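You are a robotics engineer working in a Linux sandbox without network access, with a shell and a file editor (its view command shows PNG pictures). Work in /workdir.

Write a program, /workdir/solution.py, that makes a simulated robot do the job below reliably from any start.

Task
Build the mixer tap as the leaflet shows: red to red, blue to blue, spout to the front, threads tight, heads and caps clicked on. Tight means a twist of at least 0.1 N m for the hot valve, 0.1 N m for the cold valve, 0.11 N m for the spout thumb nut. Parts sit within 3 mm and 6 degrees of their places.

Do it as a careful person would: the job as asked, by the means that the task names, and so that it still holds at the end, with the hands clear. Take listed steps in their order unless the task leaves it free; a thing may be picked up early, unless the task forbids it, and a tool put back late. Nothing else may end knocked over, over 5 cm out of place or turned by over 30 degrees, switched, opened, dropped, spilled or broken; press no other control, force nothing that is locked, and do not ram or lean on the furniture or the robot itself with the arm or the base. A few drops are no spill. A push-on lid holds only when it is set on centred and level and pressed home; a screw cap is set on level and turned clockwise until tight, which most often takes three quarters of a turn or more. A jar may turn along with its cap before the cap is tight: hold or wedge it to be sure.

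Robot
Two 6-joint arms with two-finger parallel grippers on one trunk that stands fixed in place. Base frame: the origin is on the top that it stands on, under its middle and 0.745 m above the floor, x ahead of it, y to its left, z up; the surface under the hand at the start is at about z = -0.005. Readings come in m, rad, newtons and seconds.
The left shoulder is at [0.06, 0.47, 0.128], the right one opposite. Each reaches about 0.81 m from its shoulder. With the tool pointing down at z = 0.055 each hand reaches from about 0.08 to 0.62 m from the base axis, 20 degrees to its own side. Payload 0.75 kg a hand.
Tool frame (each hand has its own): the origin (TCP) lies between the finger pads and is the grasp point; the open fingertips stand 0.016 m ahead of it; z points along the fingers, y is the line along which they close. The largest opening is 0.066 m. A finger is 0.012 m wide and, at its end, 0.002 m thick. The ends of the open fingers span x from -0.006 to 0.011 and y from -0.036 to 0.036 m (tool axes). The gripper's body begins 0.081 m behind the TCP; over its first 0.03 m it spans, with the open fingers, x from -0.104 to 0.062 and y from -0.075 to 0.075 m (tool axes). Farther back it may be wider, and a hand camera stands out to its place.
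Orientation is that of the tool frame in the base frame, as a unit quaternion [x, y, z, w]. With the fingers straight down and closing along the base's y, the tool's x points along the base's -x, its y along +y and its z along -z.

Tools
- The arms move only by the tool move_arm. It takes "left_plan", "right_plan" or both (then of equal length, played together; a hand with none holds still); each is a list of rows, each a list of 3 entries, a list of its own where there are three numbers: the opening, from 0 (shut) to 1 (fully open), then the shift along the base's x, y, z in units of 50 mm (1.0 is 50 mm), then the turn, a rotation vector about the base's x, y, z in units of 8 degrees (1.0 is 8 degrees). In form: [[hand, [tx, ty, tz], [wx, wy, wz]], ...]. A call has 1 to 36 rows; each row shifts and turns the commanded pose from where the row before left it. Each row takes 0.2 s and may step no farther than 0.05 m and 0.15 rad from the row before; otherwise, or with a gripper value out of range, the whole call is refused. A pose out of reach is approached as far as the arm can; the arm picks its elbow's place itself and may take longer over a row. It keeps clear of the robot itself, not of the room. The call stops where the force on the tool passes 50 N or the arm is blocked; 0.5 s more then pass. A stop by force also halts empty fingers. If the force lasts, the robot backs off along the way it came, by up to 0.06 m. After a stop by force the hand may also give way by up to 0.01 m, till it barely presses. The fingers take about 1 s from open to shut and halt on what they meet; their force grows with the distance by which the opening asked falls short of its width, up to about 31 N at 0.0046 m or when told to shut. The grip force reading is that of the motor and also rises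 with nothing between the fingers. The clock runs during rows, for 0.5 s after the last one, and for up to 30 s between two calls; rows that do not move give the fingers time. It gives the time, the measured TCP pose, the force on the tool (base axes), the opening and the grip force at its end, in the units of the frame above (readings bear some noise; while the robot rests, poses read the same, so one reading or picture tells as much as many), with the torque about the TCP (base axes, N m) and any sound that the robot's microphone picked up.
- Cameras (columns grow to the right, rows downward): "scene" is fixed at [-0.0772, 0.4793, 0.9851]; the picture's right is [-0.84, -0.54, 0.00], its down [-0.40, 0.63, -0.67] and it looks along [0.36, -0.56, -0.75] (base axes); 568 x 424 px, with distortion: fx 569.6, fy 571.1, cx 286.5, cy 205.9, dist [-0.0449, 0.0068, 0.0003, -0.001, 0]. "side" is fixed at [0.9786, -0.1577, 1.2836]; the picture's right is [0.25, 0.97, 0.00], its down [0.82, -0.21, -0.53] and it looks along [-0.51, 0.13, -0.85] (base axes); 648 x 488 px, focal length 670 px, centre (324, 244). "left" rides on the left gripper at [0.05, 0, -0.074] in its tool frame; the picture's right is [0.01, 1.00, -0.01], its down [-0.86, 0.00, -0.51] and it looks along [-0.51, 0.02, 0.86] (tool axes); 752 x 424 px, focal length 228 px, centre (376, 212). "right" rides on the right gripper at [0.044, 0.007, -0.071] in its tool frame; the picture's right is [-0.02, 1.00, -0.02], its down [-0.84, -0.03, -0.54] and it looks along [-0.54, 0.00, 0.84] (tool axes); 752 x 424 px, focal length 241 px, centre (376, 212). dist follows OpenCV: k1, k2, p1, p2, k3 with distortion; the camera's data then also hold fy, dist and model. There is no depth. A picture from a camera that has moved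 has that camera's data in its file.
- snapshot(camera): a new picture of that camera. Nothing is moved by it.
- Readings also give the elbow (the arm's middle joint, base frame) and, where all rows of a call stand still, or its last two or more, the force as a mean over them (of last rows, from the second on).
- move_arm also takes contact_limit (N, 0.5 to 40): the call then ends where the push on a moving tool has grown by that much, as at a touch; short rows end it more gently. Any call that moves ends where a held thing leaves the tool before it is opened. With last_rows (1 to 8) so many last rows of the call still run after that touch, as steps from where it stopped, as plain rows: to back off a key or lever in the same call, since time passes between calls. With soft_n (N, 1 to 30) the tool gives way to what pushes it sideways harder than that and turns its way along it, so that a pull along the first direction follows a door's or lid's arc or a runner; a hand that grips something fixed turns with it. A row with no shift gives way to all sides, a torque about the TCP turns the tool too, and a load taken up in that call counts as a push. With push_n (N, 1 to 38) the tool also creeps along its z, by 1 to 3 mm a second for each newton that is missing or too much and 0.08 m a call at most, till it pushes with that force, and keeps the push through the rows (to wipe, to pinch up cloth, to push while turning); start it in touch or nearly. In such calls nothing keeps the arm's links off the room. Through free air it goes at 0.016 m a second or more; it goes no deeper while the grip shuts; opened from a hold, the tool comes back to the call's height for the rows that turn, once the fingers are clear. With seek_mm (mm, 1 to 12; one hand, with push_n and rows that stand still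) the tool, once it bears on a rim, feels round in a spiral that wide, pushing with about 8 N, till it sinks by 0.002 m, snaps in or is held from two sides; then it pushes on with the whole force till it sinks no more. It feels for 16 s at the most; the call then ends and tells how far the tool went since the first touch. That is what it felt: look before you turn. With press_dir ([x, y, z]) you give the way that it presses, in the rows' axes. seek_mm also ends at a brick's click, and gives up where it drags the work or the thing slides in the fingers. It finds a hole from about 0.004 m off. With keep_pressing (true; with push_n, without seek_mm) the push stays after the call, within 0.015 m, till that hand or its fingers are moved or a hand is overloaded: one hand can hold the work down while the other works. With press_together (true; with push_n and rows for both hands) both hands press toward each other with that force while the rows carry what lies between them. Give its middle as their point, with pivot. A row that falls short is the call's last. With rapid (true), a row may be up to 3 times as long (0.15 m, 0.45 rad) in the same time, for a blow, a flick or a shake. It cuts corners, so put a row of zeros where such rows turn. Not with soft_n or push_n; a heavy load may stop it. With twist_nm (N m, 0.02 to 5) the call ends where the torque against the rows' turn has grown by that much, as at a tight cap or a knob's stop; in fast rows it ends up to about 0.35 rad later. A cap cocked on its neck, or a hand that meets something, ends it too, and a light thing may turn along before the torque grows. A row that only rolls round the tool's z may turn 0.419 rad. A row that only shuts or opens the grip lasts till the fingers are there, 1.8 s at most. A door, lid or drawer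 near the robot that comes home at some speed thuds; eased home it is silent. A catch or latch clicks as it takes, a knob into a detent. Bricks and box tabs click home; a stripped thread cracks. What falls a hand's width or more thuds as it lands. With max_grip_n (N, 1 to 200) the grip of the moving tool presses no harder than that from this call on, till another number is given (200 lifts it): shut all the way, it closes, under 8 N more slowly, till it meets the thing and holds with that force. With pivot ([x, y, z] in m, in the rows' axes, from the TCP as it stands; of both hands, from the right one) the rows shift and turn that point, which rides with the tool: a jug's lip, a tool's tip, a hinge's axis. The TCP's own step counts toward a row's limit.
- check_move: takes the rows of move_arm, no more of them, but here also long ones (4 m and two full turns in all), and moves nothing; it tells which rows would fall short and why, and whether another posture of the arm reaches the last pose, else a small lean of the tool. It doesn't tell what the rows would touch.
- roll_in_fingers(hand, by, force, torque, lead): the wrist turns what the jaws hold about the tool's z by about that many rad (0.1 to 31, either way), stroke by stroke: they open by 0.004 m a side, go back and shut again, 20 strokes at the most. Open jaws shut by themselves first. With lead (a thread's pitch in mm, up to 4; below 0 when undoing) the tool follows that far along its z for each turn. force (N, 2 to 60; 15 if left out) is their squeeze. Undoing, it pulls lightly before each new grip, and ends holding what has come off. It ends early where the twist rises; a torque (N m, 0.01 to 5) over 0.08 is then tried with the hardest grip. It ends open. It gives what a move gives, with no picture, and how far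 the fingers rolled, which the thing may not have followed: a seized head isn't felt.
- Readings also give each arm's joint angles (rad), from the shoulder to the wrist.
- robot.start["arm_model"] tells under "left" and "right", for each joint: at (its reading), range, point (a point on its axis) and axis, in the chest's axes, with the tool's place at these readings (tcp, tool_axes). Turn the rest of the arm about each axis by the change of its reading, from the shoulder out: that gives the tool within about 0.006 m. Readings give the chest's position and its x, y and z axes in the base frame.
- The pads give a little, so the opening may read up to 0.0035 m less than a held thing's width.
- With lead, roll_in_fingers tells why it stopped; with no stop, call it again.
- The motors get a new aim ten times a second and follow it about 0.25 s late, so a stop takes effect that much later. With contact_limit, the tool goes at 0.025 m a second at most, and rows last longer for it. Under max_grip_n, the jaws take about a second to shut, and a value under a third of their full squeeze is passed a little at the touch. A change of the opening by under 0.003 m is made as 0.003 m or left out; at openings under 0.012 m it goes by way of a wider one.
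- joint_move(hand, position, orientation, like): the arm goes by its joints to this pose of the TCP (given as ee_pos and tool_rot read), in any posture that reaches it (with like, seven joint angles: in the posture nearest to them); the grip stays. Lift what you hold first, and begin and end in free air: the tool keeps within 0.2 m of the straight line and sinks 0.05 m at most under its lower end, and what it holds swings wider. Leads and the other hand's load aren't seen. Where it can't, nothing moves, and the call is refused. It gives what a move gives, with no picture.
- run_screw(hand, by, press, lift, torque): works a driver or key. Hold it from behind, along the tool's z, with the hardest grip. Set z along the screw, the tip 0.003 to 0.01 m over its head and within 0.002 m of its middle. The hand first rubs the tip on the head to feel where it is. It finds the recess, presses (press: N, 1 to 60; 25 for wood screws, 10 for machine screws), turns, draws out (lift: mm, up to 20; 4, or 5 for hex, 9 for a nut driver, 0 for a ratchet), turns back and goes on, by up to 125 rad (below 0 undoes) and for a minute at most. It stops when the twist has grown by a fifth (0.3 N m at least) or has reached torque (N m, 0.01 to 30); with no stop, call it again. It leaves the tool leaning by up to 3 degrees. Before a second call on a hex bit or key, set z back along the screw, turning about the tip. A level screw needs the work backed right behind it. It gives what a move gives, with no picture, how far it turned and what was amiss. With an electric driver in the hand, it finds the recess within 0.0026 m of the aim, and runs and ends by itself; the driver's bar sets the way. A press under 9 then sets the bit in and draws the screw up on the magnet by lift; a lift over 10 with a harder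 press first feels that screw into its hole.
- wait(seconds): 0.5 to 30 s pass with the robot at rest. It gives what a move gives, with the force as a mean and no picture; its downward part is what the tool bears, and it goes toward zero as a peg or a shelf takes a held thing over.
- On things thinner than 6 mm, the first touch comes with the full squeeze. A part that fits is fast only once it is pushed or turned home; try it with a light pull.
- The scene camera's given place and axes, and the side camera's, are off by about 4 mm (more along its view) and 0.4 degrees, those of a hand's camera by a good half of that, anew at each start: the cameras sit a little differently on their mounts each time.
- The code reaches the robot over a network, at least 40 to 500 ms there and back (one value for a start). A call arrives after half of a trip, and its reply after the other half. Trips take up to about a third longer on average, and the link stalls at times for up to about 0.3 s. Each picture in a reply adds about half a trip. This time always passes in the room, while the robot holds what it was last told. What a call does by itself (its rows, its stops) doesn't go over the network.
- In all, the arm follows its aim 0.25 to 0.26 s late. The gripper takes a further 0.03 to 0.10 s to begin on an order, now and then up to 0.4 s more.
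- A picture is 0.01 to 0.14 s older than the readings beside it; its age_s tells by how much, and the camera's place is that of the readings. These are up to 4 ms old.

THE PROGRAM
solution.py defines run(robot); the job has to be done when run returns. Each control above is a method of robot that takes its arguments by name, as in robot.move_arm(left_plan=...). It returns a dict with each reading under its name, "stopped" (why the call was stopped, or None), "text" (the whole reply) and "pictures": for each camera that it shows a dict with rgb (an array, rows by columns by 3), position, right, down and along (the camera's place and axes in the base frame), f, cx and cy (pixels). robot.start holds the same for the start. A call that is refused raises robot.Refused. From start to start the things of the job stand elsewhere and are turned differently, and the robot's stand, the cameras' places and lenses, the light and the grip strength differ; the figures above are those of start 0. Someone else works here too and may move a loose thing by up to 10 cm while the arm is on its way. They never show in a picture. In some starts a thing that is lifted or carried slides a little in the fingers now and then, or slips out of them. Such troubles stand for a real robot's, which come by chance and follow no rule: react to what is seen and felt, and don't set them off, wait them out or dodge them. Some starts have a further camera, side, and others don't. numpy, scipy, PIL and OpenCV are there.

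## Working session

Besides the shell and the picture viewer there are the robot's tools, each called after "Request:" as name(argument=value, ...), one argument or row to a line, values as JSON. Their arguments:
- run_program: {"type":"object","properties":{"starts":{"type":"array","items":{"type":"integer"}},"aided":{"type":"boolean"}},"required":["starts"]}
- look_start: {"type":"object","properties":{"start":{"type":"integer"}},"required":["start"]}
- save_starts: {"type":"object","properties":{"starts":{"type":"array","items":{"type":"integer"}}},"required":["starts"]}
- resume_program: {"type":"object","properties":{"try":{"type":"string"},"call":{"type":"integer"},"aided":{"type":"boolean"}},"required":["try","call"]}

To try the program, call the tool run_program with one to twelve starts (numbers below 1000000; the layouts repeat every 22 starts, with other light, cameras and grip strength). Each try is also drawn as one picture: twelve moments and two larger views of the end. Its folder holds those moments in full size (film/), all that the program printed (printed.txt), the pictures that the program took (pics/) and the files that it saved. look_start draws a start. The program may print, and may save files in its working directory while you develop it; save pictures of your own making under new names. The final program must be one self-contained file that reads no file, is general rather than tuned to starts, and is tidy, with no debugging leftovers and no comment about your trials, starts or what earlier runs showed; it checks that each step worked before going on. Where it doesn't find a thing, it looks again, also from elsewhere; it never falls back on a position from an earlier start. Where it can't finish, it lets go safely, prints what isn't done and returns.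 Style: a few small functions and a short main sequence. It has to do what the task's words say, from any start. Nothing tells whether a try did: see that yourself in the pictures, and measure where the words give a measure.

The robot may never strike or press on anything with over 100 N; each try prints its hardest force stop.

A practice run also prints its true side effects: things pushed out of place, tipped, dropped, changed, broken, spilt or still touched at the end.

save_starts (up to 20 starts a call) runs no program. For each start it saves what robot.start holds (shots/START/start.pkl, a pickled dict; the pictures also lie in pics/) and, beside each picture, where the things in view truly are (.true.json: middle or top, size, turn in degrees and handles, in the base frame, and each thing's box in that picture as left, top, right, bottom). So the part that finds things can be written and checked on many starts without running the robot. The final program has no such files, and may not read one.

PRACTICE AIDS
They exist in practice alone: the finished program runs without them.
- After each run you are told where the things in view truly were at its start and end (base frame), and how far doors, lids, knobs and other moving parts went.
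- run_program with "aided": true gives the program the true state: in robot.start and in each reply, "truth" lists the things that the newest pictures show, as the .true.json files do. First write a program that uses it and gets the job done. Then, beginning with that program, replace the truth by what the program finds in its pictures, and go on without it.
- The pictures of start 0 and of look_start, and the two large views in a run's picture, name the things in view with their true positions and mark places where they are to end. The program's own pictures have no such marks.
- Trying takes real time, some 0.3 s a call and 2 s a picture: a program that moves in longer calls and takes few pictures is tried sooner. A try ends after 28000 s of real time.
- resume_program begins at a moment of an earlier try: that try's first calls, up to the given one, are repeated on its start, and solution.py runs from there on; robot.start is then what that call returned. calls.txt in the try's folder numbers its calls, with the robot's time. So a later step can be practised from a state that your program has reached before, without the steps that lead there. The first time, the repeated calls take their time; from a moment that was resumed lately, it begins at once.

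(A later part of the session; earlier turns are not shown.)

Request:
run_program(
  starts=[23,39,40,42,43,47],
  aided=true,
)

```text
start 23: the program ran to its end; ended at 1973 s after 1434 calls; force stops 0; side effects: none; picture: runs/048_start23/film.png
truly, at the start (base frame, m): valve seal middle [0.095, 0.063, 0.013], turned 101.0 degrees; valve shroud middle [0.197, 0.138, 0.014], turned -42.0 degrees; valve seal middle [0.101, -0.141, 0.013], turned -89.0 degrees; valve shroud middle [0.181, -0.205, 0.014], turned -106.0 degrees; spout bearing middle [0.156, -0.303, 0.014], turned 94.0 degrees; swivel spout middle [0.301, -0.038, 0.034], turned 2.0 degrees; hot valve middle [0.124, 0.256, 0.016], turned 111.0 degrees; hot tap head middle [0.272, 0.123, 0.019], turned 130.0 degrees; hot index cap middle [0.095, -0.02, 0.011], turned -120.0 degrees; cold valve middle [0.311, -0.352, 0.007], turned 119.0 degrees; cold tap head middle [0.273, -0.237, 0.019], turned 99.0 degrees; cold index cap middle [0.099, -0.071, 0.011], turned -60.0 degrees; spout thumb nut middle [0.099, -0.321, 0.012], turned 27.0 degrees
truly, at the end (base frame, m): valve seal middle [0.197, 0.056, 0.1], turned 123.0 degrees; valve shroud middle [0.196, 0.057, 0.115], turned -147.0 degrees; valve seal middle [0.201, -0.126, 0.1], turned 21.0 degrees; valve shroud middle [0.201, -0.126, 0.115], turned -3.0 degrees; spout bearing middle [0.199, -0.035, 0.096], turned 96.0 degrees; swivel spout middle [0.128, -0.038, 0.129], turned -88.0 degrees; hot valve middle [0.197, 0.057, 0.118], turned -72.0 degrees; hot tap head middle [0.197, 0.057, 0.142], turned 71.0 degrees; hot index cap middle [0.197, 0.057, 0.161], turned -120.0 degrees; cold tap head middle [0.201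, -0.126, 0.142], turned 115.0 degrees; cold index cap middle [0.201, -0.126, 0.161], turned 76.0 degrees; spout thumb nut middle [0.199, -0.035, 0.148], turned 108.0 degrees
cold seal: the fingers missed it
The tap is built.

start 39: the program ran to its end; ended at 1890 s after 1481 calls; force stops 0; side effects: none; picture: runs/048_start39/film.png
truly, at the start (base frame, m): valve seal middle [0.175, 0.08, 0.016], turned -64.0 degrees; valve shroud middle [0.255, 0.159, 0.017], turned -172.0 degrees; valve seal middle [0.195, -0.119, 0.016], turned 94.0 degrees; valve shroud middle [0.303, -0.218, 0.017], turned 49.0 degrees; spout bearing middle [0.263, -0.275, 0.017], turned -69.0 degrees; swivel spout middle [0.385, -0.003, 0.037], turned 6.0 degrees; hot valve middle [0.199, 0.213, 0.019], turned 100.0 degrees; hot tap head middle [0.364, 0.131, 0.022], turned 74.0 degrees; hot index cap middle [0.177, -0.071, 0.014], turned 54.0 degrees; cold valve middle [0.326, -0.317, 0.01], turned -144.0 degrees; cold tap head middle [0.397, -0.152, 0.022], turned -175.0 degrees; cold index cap middle [0.181, 0.033, 0.014], turned 140.0 degrees; spout thumb nut middle [0.431, -0.262, 0.015], turned 150.0 degrees; mixer body middle [0.285, -0.008, 0.082], turned -84.0 degrees; mixer tap board middle [0.285, -0.009, 0.017], turned -84.0 degrees; mixer tap leaflet middle [0.542, 0.058, 0.127], turned -84.0 degrees
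truly, at the end (base frame, m): valve seal middle [0.274, 0.08, 0.103], turned 20.0 degrees; valve shroud middle [0.274, 0.081, 0.117], turned 99.0 degrees; valve seal middle [0.294, -0.099, 0.103], turned 131.0 degrees; valve shroud middle [0.293, -0.1, 0.117], turned 79.0 degrees; spout bearing middle [0.284, -0.01, 0.098], turned -57.0 degrees; swivel spout middle [0.214, -0.015, 0.132], turned -85.0 degrees; hot valve middle [0.274, 0.08, 0.12], turned 61.0 degrees; hot tap head middle [0.274, 0.08, 0.144], turned 46.0 degrees; hot index cap middle [0.274, 0.08, 0.163], turned 55.0 degrees; cold valve middle [0.293, -0.099, 0.12], turned -168.0 degrees; cold tap head middle [0.293, -0.099, 0.144], turned -174.0 degrees; cold index cap middle [0.293, -0.099, 0.163], turned 129.0 degrees; spout thumb nut middle [0.284, -0.01, 0.15], turned -44.0 degrees
cold cap: it is not where it should be
The tap is built.

start 40: the program ran to its end; ended at 1869 s after 1390 calls; force stops 0; side effects: none; picture: runs/048_start40/film.png
truly, at the start (base frame, m): valve seal middle [0.168, 0.023, 0.02], turned -91.0 degrees; valve shroud middle [0.28, 0.079, 0.021], turned -152.0 degrees; valve seal middle [0.169, -0.186, 0.02], turned 77.0 degrees; valve shroud middle [0.34, 0.053, 0.021], turned -122.0 degrees; spout bearing middle [0.221, -0.354, 0.02], turned 97.0 degrees; swivel spout middle [0.377, -0.087, 0.041], turned 0.0 degrees; hot valve middle [0.103, 0.027, 0.01], turned 73.0 degrees; hot tap head middle [0.291, -0.239, 0.026], turned 152.0 degrees; hot index cap middle [0.191, -0.029, 0.017], turned 141.0 degrees; cold valve middle [0.154, -0.296, 0.023], turned -75.0 degrees; cold tap head middle [0.38, -0.248, 0.026], turned -20.0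 degrees; cold index cap middle [0.17, -0.106, 0.017], turned -94.0 degrees; spout thumb nut middle [0.36, -0.351, 0.019], turned -46.0 degrees; mixer tap leaflet middle [0.536, -0.122, 0.13], turned -91.0 degrees; mixer body middle [0.273, -0.081, 0.088], turned -90.0 degrees; mixer tap board middle [0.273, -0.081, 0.021], turned -90.0 degrees
truly, at the end (base frame, m): valve seal middle [0.273, 0.011, 0.11], turned -144.0 degrees; valve shroud middle [0.272, 0.011, 0.124], turned 163.0 degrees; valve seal middle [0.272, -0.176, 0.11], turned 135.0 degrees; valve shroud middle [0.271, -0.177, 0.124], turned -17.0 degrees; spout bearing middle [0.273, -0.083, 0.105], turned 116.0 degrees; swivel spout middle [0.199, -0.083, 0.139], turned -90.0 degrees; hot valve middle [0.272, 0.011, 0.127], turned -159.0 degrees; hot tap head middle [0.272, 0.011, 0.153], turned 19.0 degrees; hot index cap middle [0.272, 0.011, 0.172], turned -40.0 degrees; cold valve middle [0.272, -0.176, 0.127], turned 121.0 degrees; cold tap head middle [0.272, -0.176, 0.153], turned -5.0 degrees; cold index cap middle [0.272, -0.176, 0.172], turned -138.0 degrees; spout thumb nut middle [0.272, -0.082, 0.159], turned 88.0 degrees
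The tap is built.

start 42: the program ran to its end; ended at 1923 s after 1427 calls; force stops 0; side effects: none; picture: runs/048_start42/film.png
truly, at the start (base frame, m): valve seal middle [0.265, 0.044, 0.017], turned -103.0 degrees; valve shroud middle [0.352, 0.142, 0.018], turned -58.0 degrees; valve seal middle [0.276, -0.165, 0.017], turned 112.0 degrees; valve shroud middle [0.356, -0.259, 0.018], turned -132.0 degrees; spout bearing middle [0.338, -0.331, 0.017], turned 76.0 degrees; swivel spout middle [0.479, -0.055, 0.038], turned 3.0 degrees; hot valve middle [0.286, 0.169, 0.019], turned 106.0 degrees; hot tap head middle [0.452, -0.252, 0.023], turned -166.0 degrees; hot index cap middle [0.27, -0.038, 0.014], turned 139.0 degrees; cold valve middle [0.264, -0.331, 0.019], turned 28.0 degrees; cold tap head middle [0.448, 0.11, 0.023], turned 84.0 degrees; cold index cap middle [0.276, -0.084, 0.014], turned 73.0 degrees; spout thumb nut middle [0.397, -0.322, 0.016], turned -63.0 degrees; mixer body middle [0.374, -0.055, 0.084], turned -87.0 degrees; mixer tap board middle [0.374, -0.055, 0.018], turned -87.0 degrees
truly, at the end (base frame, m): valve seal middle [0.293, -0.003, 0.106], turned -54.0 degrees; valve shroud middle [0.292, -0.003, 0.121], turned -63.0 degrees; valve seal middle [0.339, -0.185, 0.106], turned 153.0 degrees; valve shroud middle [0.339, -0.186, 0.121], turned -105.0 degrees; spout bearing middle [0.316, -0.095, 0.102], turned 118.0 degrees; swivel spout middle [0.438, 0.032, 0.015], turned 26.0 degrees; hot valve middle [0.293, -0.003, 0.124], turned -115.0 degrees; hot tap head middle [0.293, -0.003, 0.15], turned 73.0 degrees; hot index cap middle [0.293, -0.003, 0.169], turned -132.0 degrees;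 cold valve middle [0.339, -0.185, 0.124], turned 167.0 degrees; cold tap head middle [0.339, -0.185, 0.15], turned 36.0 degrees; cold index cap middle [0.339, -0.185, 0.169], turned 81.0 degrees; spout thumb nut middle [0.389, -0.352, 0.016], turned -52.0 degrees; mixer body middle [0.316, -0.094, 0.084], turned -76.0 degrees
hot valve: the fingers missed it
spout: it left the fingers
spout: no hand can get at it
spout: no hand can get at it
spout: no hand can get at it
spout: no hand can get at it
spout: no hand can get at it
spout: no hand can get at it
spout: no hand can get at it
spout: no hand can get at it
Not done: spout, thumb nut

start 43: the program ran to its end; ended at 2675 s after 1771 calls; force stops 0; side effects: none; picture: runs/048_start43/film.png
truly, at the start (base frame, m): valve seal middle [0.271, 0.068, 0.017], turned 80.0 degrees; valve shroud middle [0.339, 0.159, 0.018], turned 58.0 degrees; valve seal middle [0.286, -0.137, 0.017], turned 92.0 degrees; valve shroud middle [0.348, -0.184, 0.018], turned 20.0 degrees; spout bearing middle [0.349, -0.297, 0.017], turned 87.0 degrees; swivel spout middle [0.483, -0.024, 0.038], turned 5.0 degrees; hot valve middle [0.458, 0.226, 0.019], turned 174.0 degrees; hot tap head middle [0.431, 0.106, 0.023], turned -17.0 degrees; hot index cap middle [0.284, -0.012, 0.014], turned -170.0 degrees; cold valve middle [0.388, -0.391, 0.007], turned -33.0 degrees; cold tap head middle [0.465, -0.219, 0.023], turned 171.0 degrees; cold index cap middle [0.282, -0.091, 0.014], turned -55.0 degrees; spout thumb nut middle [0.487, -0.307, 0.016], turned -41.0 degrees; mixer body middle [0.38, -0.026, 0.083], turned -86.0 degrees; mixer tap board middle [0.38, -0.026, 0.018], turned -86.0 degrees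; mixer tap leaflet middle [0.648, -0.013, 0.127], turned -86.0 degrees
truly, at the end (base frame, m): valve seal middle [0.373, 0.066, 0.105], turned 34.0 degrees; valve shroud middle [0.372, 0.068, 0.119], turned 28.0 degrees; valve seal middle [0.386, -0.117, 0.105], turned -170.0 degrees; valve shroud middle [0.386, -0.118, 0.119], turned 170.0 degrees; spout bearing middle [0.38, -0.025, 0.1], turned -132.0 degrees; swivel spout middle [0.308, -0.03, 0.134], turned -86.0 degrees; hot valve middle [0.372, 0.067, 0.122], turned -151.0 degrees; hot tap head middle [0.372, 0.067, 0.147], turned -17.0 degrees; hot index cap middle [0.372, 0.067, 0.166], turned -111.0 degrees; cold valve middle [0.386, -0.117, 0.122], turned -107.0 degrees; cold tap head middle [0.386, -0.117, 0.147], turned -174.0 degrees; cold index cap middle [0.386, -0.117, 0.166], turned -133.0 degrees; spout thumb nut middle [0.379, -0.025, 0.153], turned 86.0 degrees
cold valve: it does not go in
The tap is built.

start 47: the program ran to its end; ended at 1768 s after 1410 calls; force stops 0; side effects: none; picture: runs/048_start47/film.png
truly, at the start (base frame, m): valve seal middle [0.244, 0.022, 0.019], turned -88.0 degrees; valve shroud middle [0.316, 0.125, 0.019], turned -26.0 degrees; valve seal middle [0.223, -0.168, 0.019], turned 69.0 degrees; valve shroud middle [0.296, -0.271, 0.019], turned 9.0 degrees; spout bearing middle [0.254, -0.328, 0.019], turned -81.0 degrees; swivel spout middle [0.424, -0.099, 0.038], turned -6.0 degrees; hot valve middle [0.198, 0.103, 0.018], turned 159.0 degrees; hot tap head middle [0.407, -0.255, 0.024], turned -116.0 degrees; hot index cap middle [0.237, -0.058, 0.016], turned -166.0 degrees; cold valve middle [0.425, -0.355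, 0.023], turned -84.0 degrees; cold tap head middle [0.438, 0.055, 0.024], turned -123.0 degrees; cold index cap middle [0.225, -0.124, 0.016], turned 28.0 degrees; spout thumb nut middle [0.259, -0.398, 0.006], turned -123.0 degrees; mixer body middle [0.329, -0.084, 0.081], turned -96.0 degrees; mixer tap board middle [0.329, -0.084, 0.019], turned -96.0 degrees; mixer tap leaflet middle [0.594, -0.141, 0.13], turned -97.0 degrees
truly, at the end (base frame, m): valve seal middle [0.283, -0.014, 0.011], turned -164.0 degrees; valve shroud middle [0.338, 0.001, 0.115], turned -41.0 degrees; valve seal middle [0.318, -0.171, 0.101], turned -9.0 degrees; valve shroud middle [0.318, -0.171, 0.115], turned 10.0 degrees; spout bearing middle [0.329, -0.086, 0.097], turned -68.0 degrees; swivel spout middle [0.262, -0.077, 0.128], turned -97.0 degrees; hot valve middle [0.338, 0.0, 0.117], turned -93.0 degrees; hot tap head middle [0.338, 0.0, 0.141], turned 7.0 degrees; hot index cap middle [0.338, 0.0, 0.159], turned -154.0 degrees; cold valve middle [0.318, -0.171, 0.117], turned -154.0 degrees; cold tap head middle [0.318, -0.171, 0.141], turned -3.0 degrees; cold index cap middle [0.318, -0.171, 0.159], turned -48.0 degrees; spout thumb nut middle [0.328, -0.086, 0.146], turned 129.0 degrees
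hot valve: it left the fingers
hot valve: it is not where it should be
The tap is built.
```

```bash
cd /workdir && ls && ls src dev && wc -l src/* && cat dev/sum.sh && ls -d */048* 2>/dev/null | head -20
```

```text
__pycache__
dev
mk.sh
pics
runs
shots
solution.py
src
start0
v
dev:
ba.py
bm.py
c.py
c1.pkl
c1.py
c2.py
cl.py
d1.py
d2.py
debug.py
e.py
e1.py
e2.py
e3.py
e4.py
e5.py
e6.py
e7.py
ed.py
f1.py
f2.py
g.sh
k1.py
kin.py
lib0.py
lib1.py
m1.py
m2.pkl
m2.py
m3.py
m4.py
meas.py
mont.py
mv.py
picks.pkl
r.sh
s.py
sk.py
stock0.pkl
stock1.pkl
sum.sh
t10.py
t11.py
t2.py
t20.py
t21.py
t22.py
t23.py
t24.py
t25.py
t26.py
t27.py
t28.py
t29.py
t3.py
t30.py
t31.py
t32.py
t33.py
t34.py
t35.py
t36.py
t37.py
t38.py
t39.py
t4.py
t40.py
t41.py
t42.py
t43.py
t44.py
t45.py
t46.py
t47.py
t48.py
t49.py
t5.py
t50.py
t51.py
t52.py
t53.py
t54.py
t55.py
t56.py
t57.py
t58.py
t59.py
t6.py
t60.py
t61.py
t62.py
t7.py
t8.py
t9.py
tab.py
tr.py
x1.py
x2.py
x3.py
x4.py
x5.py
x6.py

src:
10_geometry.py
20_shapes.py
30_view.py
40_arm.py
50_bench.py
60_parts.py
70_work.py
80_main.py
   82 src/10_geometry.py
  155 src/20_shapes.py
  152 src/30_view.py
  257 src/40_arm.py
  102 src/50_bench.py
  186 src/60_parts.py
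  367 src/70_work.py
   62 src/80_main.py
 1363 total
#!/bin/bash
cd /workdir/runs; for r in $1*; do echo "== $r $(grep END $r/log.txt | cut -c12-) refused $(grep -c REFUSED $r/log.txt)"; grep -E "PRESS" $r/log.txt | awk '{printf "%s %s(%s) ", substr($5,1,3),$6,$8}'; echo; grep -E "FEEL|SAY|   ! |FOUND|CRASH" $r/log.txt | grep -vE "heard: snap'\]|tap is built" | cut -c1-150 | head -${2:-14}; grep ROLL $r/log.txt | awk '$NF>24{printf "%d:%s ", NF-3, $NF}'; grep PLAN $r/log.txt | sed -E 's/.*PLAN (hot |cold |thumb )?([a-z]{2}).*cost ([0-9.]+) .*/\2 \3/' | tr '\n' ' '; echo; done
runs/048_start23
runs/048_start39
runs/048_start40
runs/048_start42
runs/048_start43
runs/048_start47
```

```bash
cd /workdir && cat src/10_geometry.py src/20_shapes.py src/30_view.py
```

```text
"""Builds the mixer tap in the leaflet's order.

Lengths are in mm. The work is planned in the board's frame (origin on its top, x away from the
robot) at the kit's nominal size; every hand picture ties the soft arms to that frame anew.
"""
from dataclasses import dataclass, field, replace
from itertools import product
from operator import itemgetter

import cv2
import numpy as np
from numpy.linalg import inv, norm
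from scipy.spatial.transform import Rotation

DEG = np.pi / 180
X, Y, Z = np.eye(3)
RANDOM = np.random.default_rng(0)
by_score = itemgetter(0)


class Trouble(Exception):
    """A step did not work."""


# ---------------------------------------------------------------- poses

def pose(place=(0, 0, 0), turn=(0, 0, 0)):
    T = np.eye(4)
    T[:3, :3] = cv2.Rodrigues(np.array(turn, float))[0]
    T[:3, 3] = place
    return T


def spin(axis, angle):
    return pose(turn=axis * angle)


def apply(T, points):
    shift = T[:3, 3] if T.ndim == 2 else T[:, None, :3, 3]
    return points @ np.swapaxes(T[..., :3, :3], -1, -2) + shift


def twist(T):
    return np.r_[T[:3, 3], Rotation.from_matrix(T[:3, :3]).as_rotvec()]


def poses_of(twists):
    T = np.tile(np.eye(4), (len(twists), 1, 1))
    T[:, :3, :3], T[:, :3, 3] = Rotation.from_rotvec(twists[:, 3:]).as_matrix(), twists[:, :3]
    return T


def slopes(function, x):
    """How the pose function(x) shifts and turns in its own frame with each entry of x."""
    back = inv(function(x))
    return np.array([twist(back @ function(x + step)) for step in np.eye(len(x)) * 1e-5]).T / 1e-5


def doubt(T, shifts, turns):
    """The covariance of the pose T in its own frame, from mm and degrees along the outer frame's axes."""
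    axes = np.kron(np.eye(2), T[:3, :3])
    return axes.T @ np.diag(np.r_[shifts, np.radians(turns)] ** 2) @ axes


def lean(T):
    return np.arccos(np.clip(T[2, 2], -1, 1))


def heading(T):
    return np.arctan2(T[1, 0] - T[0, 1], T[0, 0] + T[1, 1])


def wrap(angle, period=2 * np.pi):
    return (angle + period / 2) % period - period / 2


def kalman(x, P, H, surprise, information):
    gain = P @ H.T @ information @ inv(np.eye(len(H)) + H @ P @ H.T @ information)
    P = P - gain @ H @ P
    return x + gain @ surprise, (P + P.T) / 2


# ---------------------------------------------------------------- shapes

# How the log of red, green and blue differs between the inside and the outside of an edge.
ANY, WARM, COOL = (0, 0, 0), (1, 0, -1), (-1, 0, 1)
RED, BLUE, GOLD = (0.75, -1.15, 0.4), (-0.6, 0, 0.6), (0, 1.2, -1.2)
DARK, LIGHT = (-0.2, -0.2, -0.2), (0.2, 0.2, 0.2)
RING = np.array([(np.cos(angle), np.sin(angle), 0) for angle in np.arange(0, 360, 4) * DEG])


@dataclass
class Shape:
    solids: list = field(default_factory=list)  # cylinders: radius, foot, top, cue of the outline or None
    rims: list = field(default_factory=list)    # circles: radius, height, cue[, inside lies below (1) or above (-1)]
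    boxes: list = field(default_factory=list)   # lowest corner, highest corner, cue of the top's edge or None
    lines: list = field(default_factory=list)   # start, end, way to the outside, cue
    tubes: list = field(default_factory=list)   # start, end, radius
    arcs: list = field(default_factory=list)    # radius, height, cue, the half toward the eye (1) or away from it (-1)
    bore: float = 0                             # the radius of a hole along the axis that can be seen through


def port_shape(colour):
    return Shape([(25, 34, 40.5, None), (19, 40, 94.3, None), (19.15, 78.6, 90, colour), (13.7, 94, 97.2, None)],
                 [(24.8, 40.6, ANY), (19.15, 78.6, colour, -1), (19.15, 90, colour, 1), (13.7, 97.1, GOLD)])


def valve_shape(colour):
    return Shape([(7.5, 0, 2, None), (9.2, 1.5, 14, ANY), (9.5, 2.3, 8.2, colour), (16.2, 14, 17, ANY),
                  (14, 17, 30, None), (11.9, 30, 33, colour), (3.9, 33, 59, ANY)],
                 [(8, 0, ANY, -1), (9.5, 2.3, colour, -1), (9.5, 8.2, colour, 1), (16.2, 14, ANY),
                  (11.9, 30, colour, -1), (11.9, 33, colour, 1), (3.3, 59.5, ANY, 1)])


def head_shape(colour):
    return Shape([(12, 0, 9.5, None), (23, 9.5, 22, colour), (21, 22, 26, colour), (18, 26, 32, None)],
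                 [(12, 0, ANY), (23, 9.5, colour), (18, 32, ANY), (8.5, 32, ANY)])


def cap_shape(colour):
    return Shape([(7, 0, 5.5, None), (10.4, 5.5, 15.6, colour)], arcs=[(10.45, 15.5, colour, -1), (10.5, 5.7, colour, 1)])


def leaflet_shape(size):
    """The leaflet's stand, in the frame of its sloping face; it is not sized with the kit."""
    return Shape(boxes=[(np.divide((0, -210, -160), size), np.divide((323, 210, 0), size), WARM)])


def finger_shape(opening):
    """The outline of both fingers, in the frame of their tips."""
    lines = [((15.1, 18.2, -37.1), (8, 2.95, -2), (1, 0.3, 0.3)), ((6, 0.25, 0.1), (-0.5, 0.25, 0), (0, -1, 0.3)),
             ((-3.4, 0.55, -3), (-15.9, 4, -37.1), (-0.3, -1, 0))]
    return Shape(lines=[((a + Y * opening / 2) * side, (b + Y * opening / 2) * side, np.multiply(out, side), DARK)
                        for a, b, out in lines for side in ((1, 1, 1), (1, -1, 1))])


BOARD = Shape(boxes=[((-135, -300, -12), (135, 300, 0), WARM), ((-35, -125, 0), (35, 125, 34), ANY),
                     ((-10, -90, 56), (10, 90, 80), None)])
BLOCK = Shape(rims=[(10.3, 18.2, DARK)], boxes=[((-17, -17, 0), (17, 17, 18.2), ANY)])
POST = Shape([(19.5, 48, 89.6, None), (8.4, 89.6, 134, GOLD), (3, 134, 146, None)], [(19.4, 89.6, ANY), (8.4, 134, ANY)])
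SEAL = Shape([(18.8, 0, 4, None)], arcs=[(18.6, 0, DARK, 1), (18.6, 4, DARK, -1), (14.2, 4, LIGHT, 1)])
PEG = Shape([(17, 0, 8, None), (13.1, 8, 15, None)])
BEARING = Shape([(19.1, 0, 5, None)], [(18.9, 0, ANY), (18.9, 5, ANY), (9.8, 5, ANY)])
SHROUD = Shape([(21.5, 0, 22, ANY)], [(21.5, 0, ANY), (21.1, 22, ANY), (4.7, 22, ANY)])
NUT = Shape([(12, 0, 3.5, None), (16.5, 3.5, 13.5, ANY), (14, 13.5, 18, None)], [(16.5, 3.5, ANY), (16.5, 13.5, ANY), (13.5, 18, ANY)])
BEND = np.array([(-19, 0, 18), (-43, 0, 23), (-122, 0, 53.3), (-131, 0, 53), (-149, 0, 34)])
SPOUT = Shape([(18, 0, 39.5, ANY)], [(17.8, 0, ANY), (8.6, 1, ANY), (17.5, 39.5, ANY), (10.4, 39.5, ANY)],
              tubes=[(a, b, 8.7) for a, b in zip(BEND, BEND[1:])], bore=8.8)
TABLE = Shape(boxes=[((-2000, -2000, -200), (2000, 2000, -12), None)])
MAST = Shape([(52, 0, 55, None), (40, 55, 115, None), (24, 115, 700, None)])
PEDESTAL = Shape([(65, 0, 85, None), (88, 85, 200, None)], boxes=[((-200, -102, -20), (102, 102, 5), None)])
FIXED = [(BOARD, pose()), (POST, pose()), (port_shape(RED), pose(Y * 90)), (port_shape(BLUE), pose(Y * -90)),
         (BLOCK, pose((-90, 180, 0))), (BLOCK, pose((-90, -180, 0)))]


def contour(shape, eye):
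    """Rows of point, step along the edge, way to the outside and cue, in the shape's frame."""
    lines, rows = list(shape.lines), []
    for radius, height, cue, *side in shape.rims:
        rows.append((RING * radius + Z * height, np.cross(Z, RING) * radius * 4 * DEG, Z * side[0] if side else RING, cue))
    for radius, height, cue, half in shape.arcs:
        arc = RING[(RING @ eye - radius) * (eye[2] - height) * half > 0]
        rows.append((arc * radius + Z * height, np.cross(Z, arc) * radius * 4 * DEG, arc, cue))
    for (radius, foot, top, cue), side in product(shape.solids, (-1, 1)):
        if cue and norm(eye[:2]) > radius:
            way = spin(Z, np.arctan2(eye[1], eye[0]) + side * np.arccos(radius / norm(eye[:2])))[:3, 0]
            lines.append((way * radius + Z * foot, way * radius + Z * top, way, cue))
    for (start, end, radius), side in product(shape.tubes, (-1, 1)):
        way = np.cross(end - start, eye - start) * side
        lines.append((start + way * radius / norm(way), end + way * radius / norm(way), way / norm(way), ANY))
    for (start, knee, radius), (_, end, _) in zip(shape.tubes, shape.tubes[1:]):
        along, *across = np.linalg.svd([eye - knee])[2]
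        arc = RING[::3, :2] @ across
        arc = arc[(arc @ (knee - start) > 0) & (arc @ (knee - end) > 0)]
        rows.append((knee + arc * radius, np.cross(along, arc) * radius * 12 * DEG, arc, ANY))
    for (x, y, _), (far_x, far_y, top), cue in shape.boxes:
        if cue:
            corners = np.array([(x, y, top), (far_x, y, top), (far_x, far_y, top), (x, far_y, top)])
            lines += zip(corners, np.roll(corners, 1, 0), (-X, -Y, X, Y), [cue] * 4)
    for start, end, outside, cue in lines:
        count = int(norm(np.subtract(end, start)) / 1.5) + 1
        step = np.subtract(end, start) / count
        rows.append((start + (np.arange(count)[:, None] + 0.5) * step, step, outside, cue))
    return np.vstack([np.hstack(np.broadcast_arrays(*row)) for row in rows])


def hidden(points, eye, bodies):
    """Which points lie behind one of the bodies (pairs of shape and pose)."""
    behind = np.zeros(len(points), bool)
    for shape, T in bodies:
        start = apply(inv(T), points)
        ray = apply(inv(T), eye) - start + 1e-9
        nearest = -(start[:, :2] * ray[:, :2]).sum(1) / (ray[:, :2] ** 2).sum(1)
        for radius, foot, top, _ in shape.solids:
            first, last = np.sort(np.clip((np.array([[foot + 0.2], [top - 0.2]]) - start[:, 2]) / ray[:, 2], 0, 1), 0)
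            passing = norm(start[:, :2] + np.array([first, nearest.clip(first, last), last])[..., None] * ray[:, :2], axis=2)
            behind |= (last > first) & (passing.min(0) < radius - 0.3) & (passing.max(0) > shape.bore)
        for low, high, _ in shape.boxes:
            first, last = np.sort([(np.add(low, 0.3) - start) / ray, (np.add(high, -0.3) - start) / ray], 0)
            behind |= last.min(1).clip(0, 1) > first.max(1).clip(0, 1)
    return behind


def distance(points, bodies):
    """How far each point lies from the nearest of the bodies; below zero inside one."""
    nearest = np.full(points.shape[:-1], np.inf)
    for shape, T in bodies:
        local = apply(inv(T), points)
        out, up = np.hypot(local[..., 0], local[..., 1]), local[..., 2]
        gaps = [np.stack([out - radius, np.maximum(foot - up, up - top)]) for radius, foot, top, _ in shape.solids]
        gaps += [np.moveaxis(np.maximum(low - local, local - high), -1, 0) for low, high, _ in shape.boxes]
        for start, end, radius in shape.tubes:
            share = ((local - start) @ (end - start) / norm(end - start) ** 2).clip(0, 1)
            gaps.append(norm(local - start - share[..., None] * (end - start), axis=-1)[None] - radius)
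        for gap in gaps:
            nearest = np.minimum(nearest, np.sqrt((gap.clip(0) ** 2).sum(0)) + np.minimum(gap.max(0), 0))
    return nearest


def skin(shape):
    """Points that span the shape."""
    rings = [RING[::6] * radius + Z * height for radius, foot, top, _ in shape.solids for height in (foot, top)]
    return np.vstack(rings + [np.linspace(start, end, 6) - Z * radius for start, end, radius in shape.tubes])


def floor(points):
    """The height of the board or the table under each point."""
    return np.where((np.abs(points[..., :2]) < (135, 300)).all(-1), 0, -12)


def resting(shape, T):
    """The pose (or poses) T, let down till the shape touches the floor."""
    points, T = apply(T, skin(shape)), T.copy()
    T[..., 2, 3] += (floor(points) - points[..., 2]).max(-1)
    return T


# ---------------------------------------------------------------- pictures

def camera_pose(picture):
    axes = np.array([picture[name] for name in ("right", "down", "along")]).T
    return pose(np.array(picture["position"]) * 1000, Rotation.from_matrix(axes).as_rotvec())


def tinted(log_rgb, colour):
    return ((log_rgb @ colour - 0.17) / 0.15).clip(0, 1)


class View:
    """A picture with its camera's pose T."""

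    def __init__(self, picture, T):
        self.T = T
        self.focal = np.array([picture["f"], picture.get("fy", picture["f"])])
        self.centre = np.array([picture["cx"], picture["cy"]]) - 0.5
        self.bend = picture.get("dist", (0, 0))
        self.rgb = cv2.GaussianBlur(picture["rgb"].astype(np.float32), (0, 0), 0.8)
        self.log = np.log(self.rgb + 24)
        self.clear = np.pad(np.ones(np.array(self.rgb.shape[:2]) - 6, np.uint8), 3)
        self.gradients = {}

    def pixels(self, local):
        flat = local[..., :2] / np.maximum(local[..., 2:], 1)
        if self.bend[0]:
            r2 = np.minimum((flat ** 2).sum(-1, keepdims=True), 1)
            flat = flat * (1 + self.bend[0] * r2 + self.bend[1] * r2 ** 2)
        return np.clip(flat * self.focal + self.centre, -9e3, 9e3)

    def at(self, image, uv):
        u, v = np.moveaxis(np.rint(uv).astype(int), -1, 0)
        return image[v.clip(0, image.shape[0] - 1), u.clip(0, image.shape[1] - 1)]

    def sample(self, image, points):
        return self.at(image, self.pixels(apply(inv(self.T), points)))

    def cover(self, local):
        """Marks what lies behind the hull of these points (camera frame) as hidden."""
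        cv2.fillConvexPoly(self.clear, cv2.convexHull(self.pixels(local).round().astype(np.int32)), 0)

    def project(self, edges, T):
        """Pixels, outward normals and lengths of the edges of a thing at pose (or poses) T."""
        T = inv(self.T) @ T
        uv, ahead, outside = (self.pixels(apply(T, edges[:, :3] + step)) for step in (0, edges[:, 3:6], edges[:, 6:9]))
        length = norm(ahead - uv, axis=-1) + 1e-9
        normal = (ahead - uv)[..., ::-1] * (1, -1) / length[..., None]
        return uv, normal * np.sign((normal * (outside - uv)).sum(-1, keepdims=True)), length

    def edges(self, bodies, others, frame, spacing=3):
        """The bodies' edges that show, about `spacing` pixels apart, in the given frame."""
        rows, eye = [], self.T[:3, 3]
        for shape, T in bodies:
            local, M = contour(shape, apply(inv(T), eye)), inv(frame) @ T
            rows.append(np.c_[apply(M, local[:, :3]), local[:, 3:6] @ M[:3, :3].T, local[:, 6:9] @ M[:3, :3].T, local[:, 9:]])
        rows = np.vstack(rows)
        uv, _, length = self.project(rows, frame)
        rows = rows[(self.at(self.clear, uv) > 0) & (np.diff(np.cumsum(length) // spacing, prepend=0) > 0)]
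        return rows[~hidden(apply(frame, rows[:, :3]), eye, [*bodies, *others])]

    def scores(self, edges, poses, blur):
        """For each of some like poses, how well the picture bears out the edges: 0 for not at all, at most 1."""
        if blur not in self.gradients:
            soft = cv2.GaussianBlur(self.log, (0, 0), blur) * np.hypot(blur, 1) / 10
            self.gradients[blur] = np.dstack([cv2.Sobel(soft, -1, k, 1 - k) * self.clear[..., None] for k in (1, 0)])
        result, cue = [], edges[:, 9:].astype(np.float32)
        nu, nv = self.project(edges, poses[len(poses) // 2])[1].astype(np.float32).T[..., None]
        for batch in np.array_split(inv(self.T) @ poses, len(poses) * len(edges) // 100000 + 1):
            du, dv = np.split(self.at(self.gradients[blur], self.pixels(apply(batch, edges[:, :3]))), 2, -1)
            across, along = du * nu + dv * nv, du * nv - dv * nu
            power, stray, tint = (np.einsum("...i,...i", a, b) for a, b in ((across, across), (along, along), (across, cue)))
            score = np.maximum(power - 3 * stray, 0) / (power + 0.001) * np.where(cue.any(1), np.tanh(-tint / 0.02), 1)
            result.append(score.sum(-1) / max(len(edges), 12))
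        return np.concatenate(result)

    def paint(self, colour, place, known):
        """A mask of where the colour shows round a place, but not on known things."""
        mask = tinted(self.log, colour) * self.clear
        (rows, columns), eye = np.nonzero(mask), self.T[:3, 3]
        rays = np.c_[(np.c_[columns, rows] - self.centre) / self.focal, np.ones(len(rows))] @ self.T[:3, :3].T
        points = eye + rays * (rays @ (place - eye) / (rays ** 2).sum(1))[:, None]
        near = norm(points - place, axis=1) < 45
        near[near] = ~hidden(points[near] + rays[near] * 25, eye, [body for body in known if not body[0].boxes])
        mask[rows, columns] *= near
        return mask

    def overlaps(self, shape, colour, mask, poses):
        """For each of some like poses, how well the shape's faces of that colour cover the mask: 0 to 1."""
        T = inv(self.T) @ poses[len(poses) // 2]
        points = np.vstack([RING * (radius - max(up - top, 0)) + Z * min(up, top) for radius, foot, top, cue in shape.solids
                            if cue == colour for up in np.arange(foot + 0.4, top + radius, 0.8)])
        points, grain = points[~hidden(apply(T, points), np.zeros(3), [(shape, T)])], max(1, self.focal[0] / T[2, 3])
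        points = points[np.unique(self.pixels(apply(T, points)) // grain @ (1, 1e4), return_index=True)[1]]
        return 2 * self.sample(mask, apply(poses, points)).sum(1) / (len(points) + mask.sum() / grain ** 2 + 1)

    def search(self, edges, T, spread):
        """The pose round T that the picture bears out best."""
        def scatter(count, share):
            return poses_of(RANDOM.multivariate_normal(np.zeros(6), spread, count, "ignore") * share)

        edges, best, share = edges[::len(edges) // 120 + 1], T[None], 1.3
        span = np.median(norm(self.project(edges, T @ scatter(30, 1))[0] - self.project(edges, T)[0], axis=-1))
        while span * share > 1:
            count = int(np.clip(15 * (span * share) ** 2, 400, 8000))
            poses = np.insert(best[RANDOM.integers(len(best), size=count)] @ scatter(count, share), count // 2, best[0], 0)
            best = poses[np.argsort(-self.scores(edges, poses, int(np.clip(span * share / 3, 1, 3))))[:12]]
            share /= 2.2
        return best[0]

    def match(self, edges, T, reach):
        """The nearest strong edge across each modelled one: pixel, normal and weight."""
        uv, normal, _ = self.project(edges, T)
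        offsets = np.arange(-reach - 1.5, reach + 1.6, 0.5)
        spots = (uv[:, None] + offsets[:, None] * normal[:, None]).astype(np.float32)
        rgb = cv2.remap(self.rgb, spots, None, cv2.INTER_CUBIC, borderMode=cv2.BORDER_REPLICATE).clip(0) + 24
        step = norm(rgb[:, 3:-1] - rgb[:, 1:-3], axis=2)
        before, here, after = step[:, :-2], step[:, 1:-1], step[:, 2:]
        change, cue = np.log(rgb[:, :-6] / rgb[:, 6:]), edges[:, None, 9:]
        agree = np.where(cue.any(2), np.tanh((change * cue).sum(2) / 0.06).clip(0), 1)
        strength = np.tanh((norm(change, axis=2) - 0.05) / 0.25).clip(0) * agree * ((here > before) & (here >= after))
        best = np.arange(len(uv)), (strength * here ** 0.25 * np.exp(-(offsets[3:-3] / reach) ** 2)).argmax(1)
        shift = offsets[3:-3] + 0.25 * ((after - before) / np.maximum(2 * here - before - after, 1e-6)).clip(-1, 1)
        return uv + shift[best][:, None] * normal, normal, strength[best]

    def fit(self, edges, T, expected, spread):
        """Pulls the pose T onto the picture: pose, what the picture tells of it, and the share of edges found."""
        points, stiffness = edges[:, :3], inv(spread)
        moves = np.array([np.broadcast_to(a, points.shape) for a in np.eye(3)] + [np.cross(a, points) for a in np.eye(3)])
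        for reach in (5, 4, 3, 2, 2):
            found, normal, strength = self.match(edges, T, reach)
            uv = self.pixels(apply(inv(self.T) @ T, points))
            J = ((self.pixels(apply(inv(self.T) @ T, points + 1e-4 * moves)) - uv) * normal).sum(2).T / 1e-4
            gap, strayed, change = ((found - uv) * normal).sum(1), twist(inv(expected) @ T), np.zeros(6)
            for _ in range(4):
                close = 1 / (1 + ((gap - J @ change) * 3 / reach) ** 2)
                weighted = J.T * strength * close * 0.5
                change = np.linalg.solve(weighted @ J + stiffness, weighted @ gap - stiffness @ strayed)
            T = T @ pose(change[:3], change[3:])
        return T, weighted @ J, np.mean(np.minimum(3 * strength, 1) * close)

    def track(self, bodies, others, T, spread):
        """Where the frame T, which carries the bodies, truly is: as `fit` gives it."""
        edges = self.edges(bodies, others, T)
        if len(edges) >= 15:
            found = self.search(edges, T, spread)
            edges = self.edges([(shape, found @ inv(T) @ place) for shape, place in bodies], others, found)
            if len(edges) >= 15:
                return self.fit(edges, found, T, spread)
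        return T, np.zeros((6, 6)), 0.0
```

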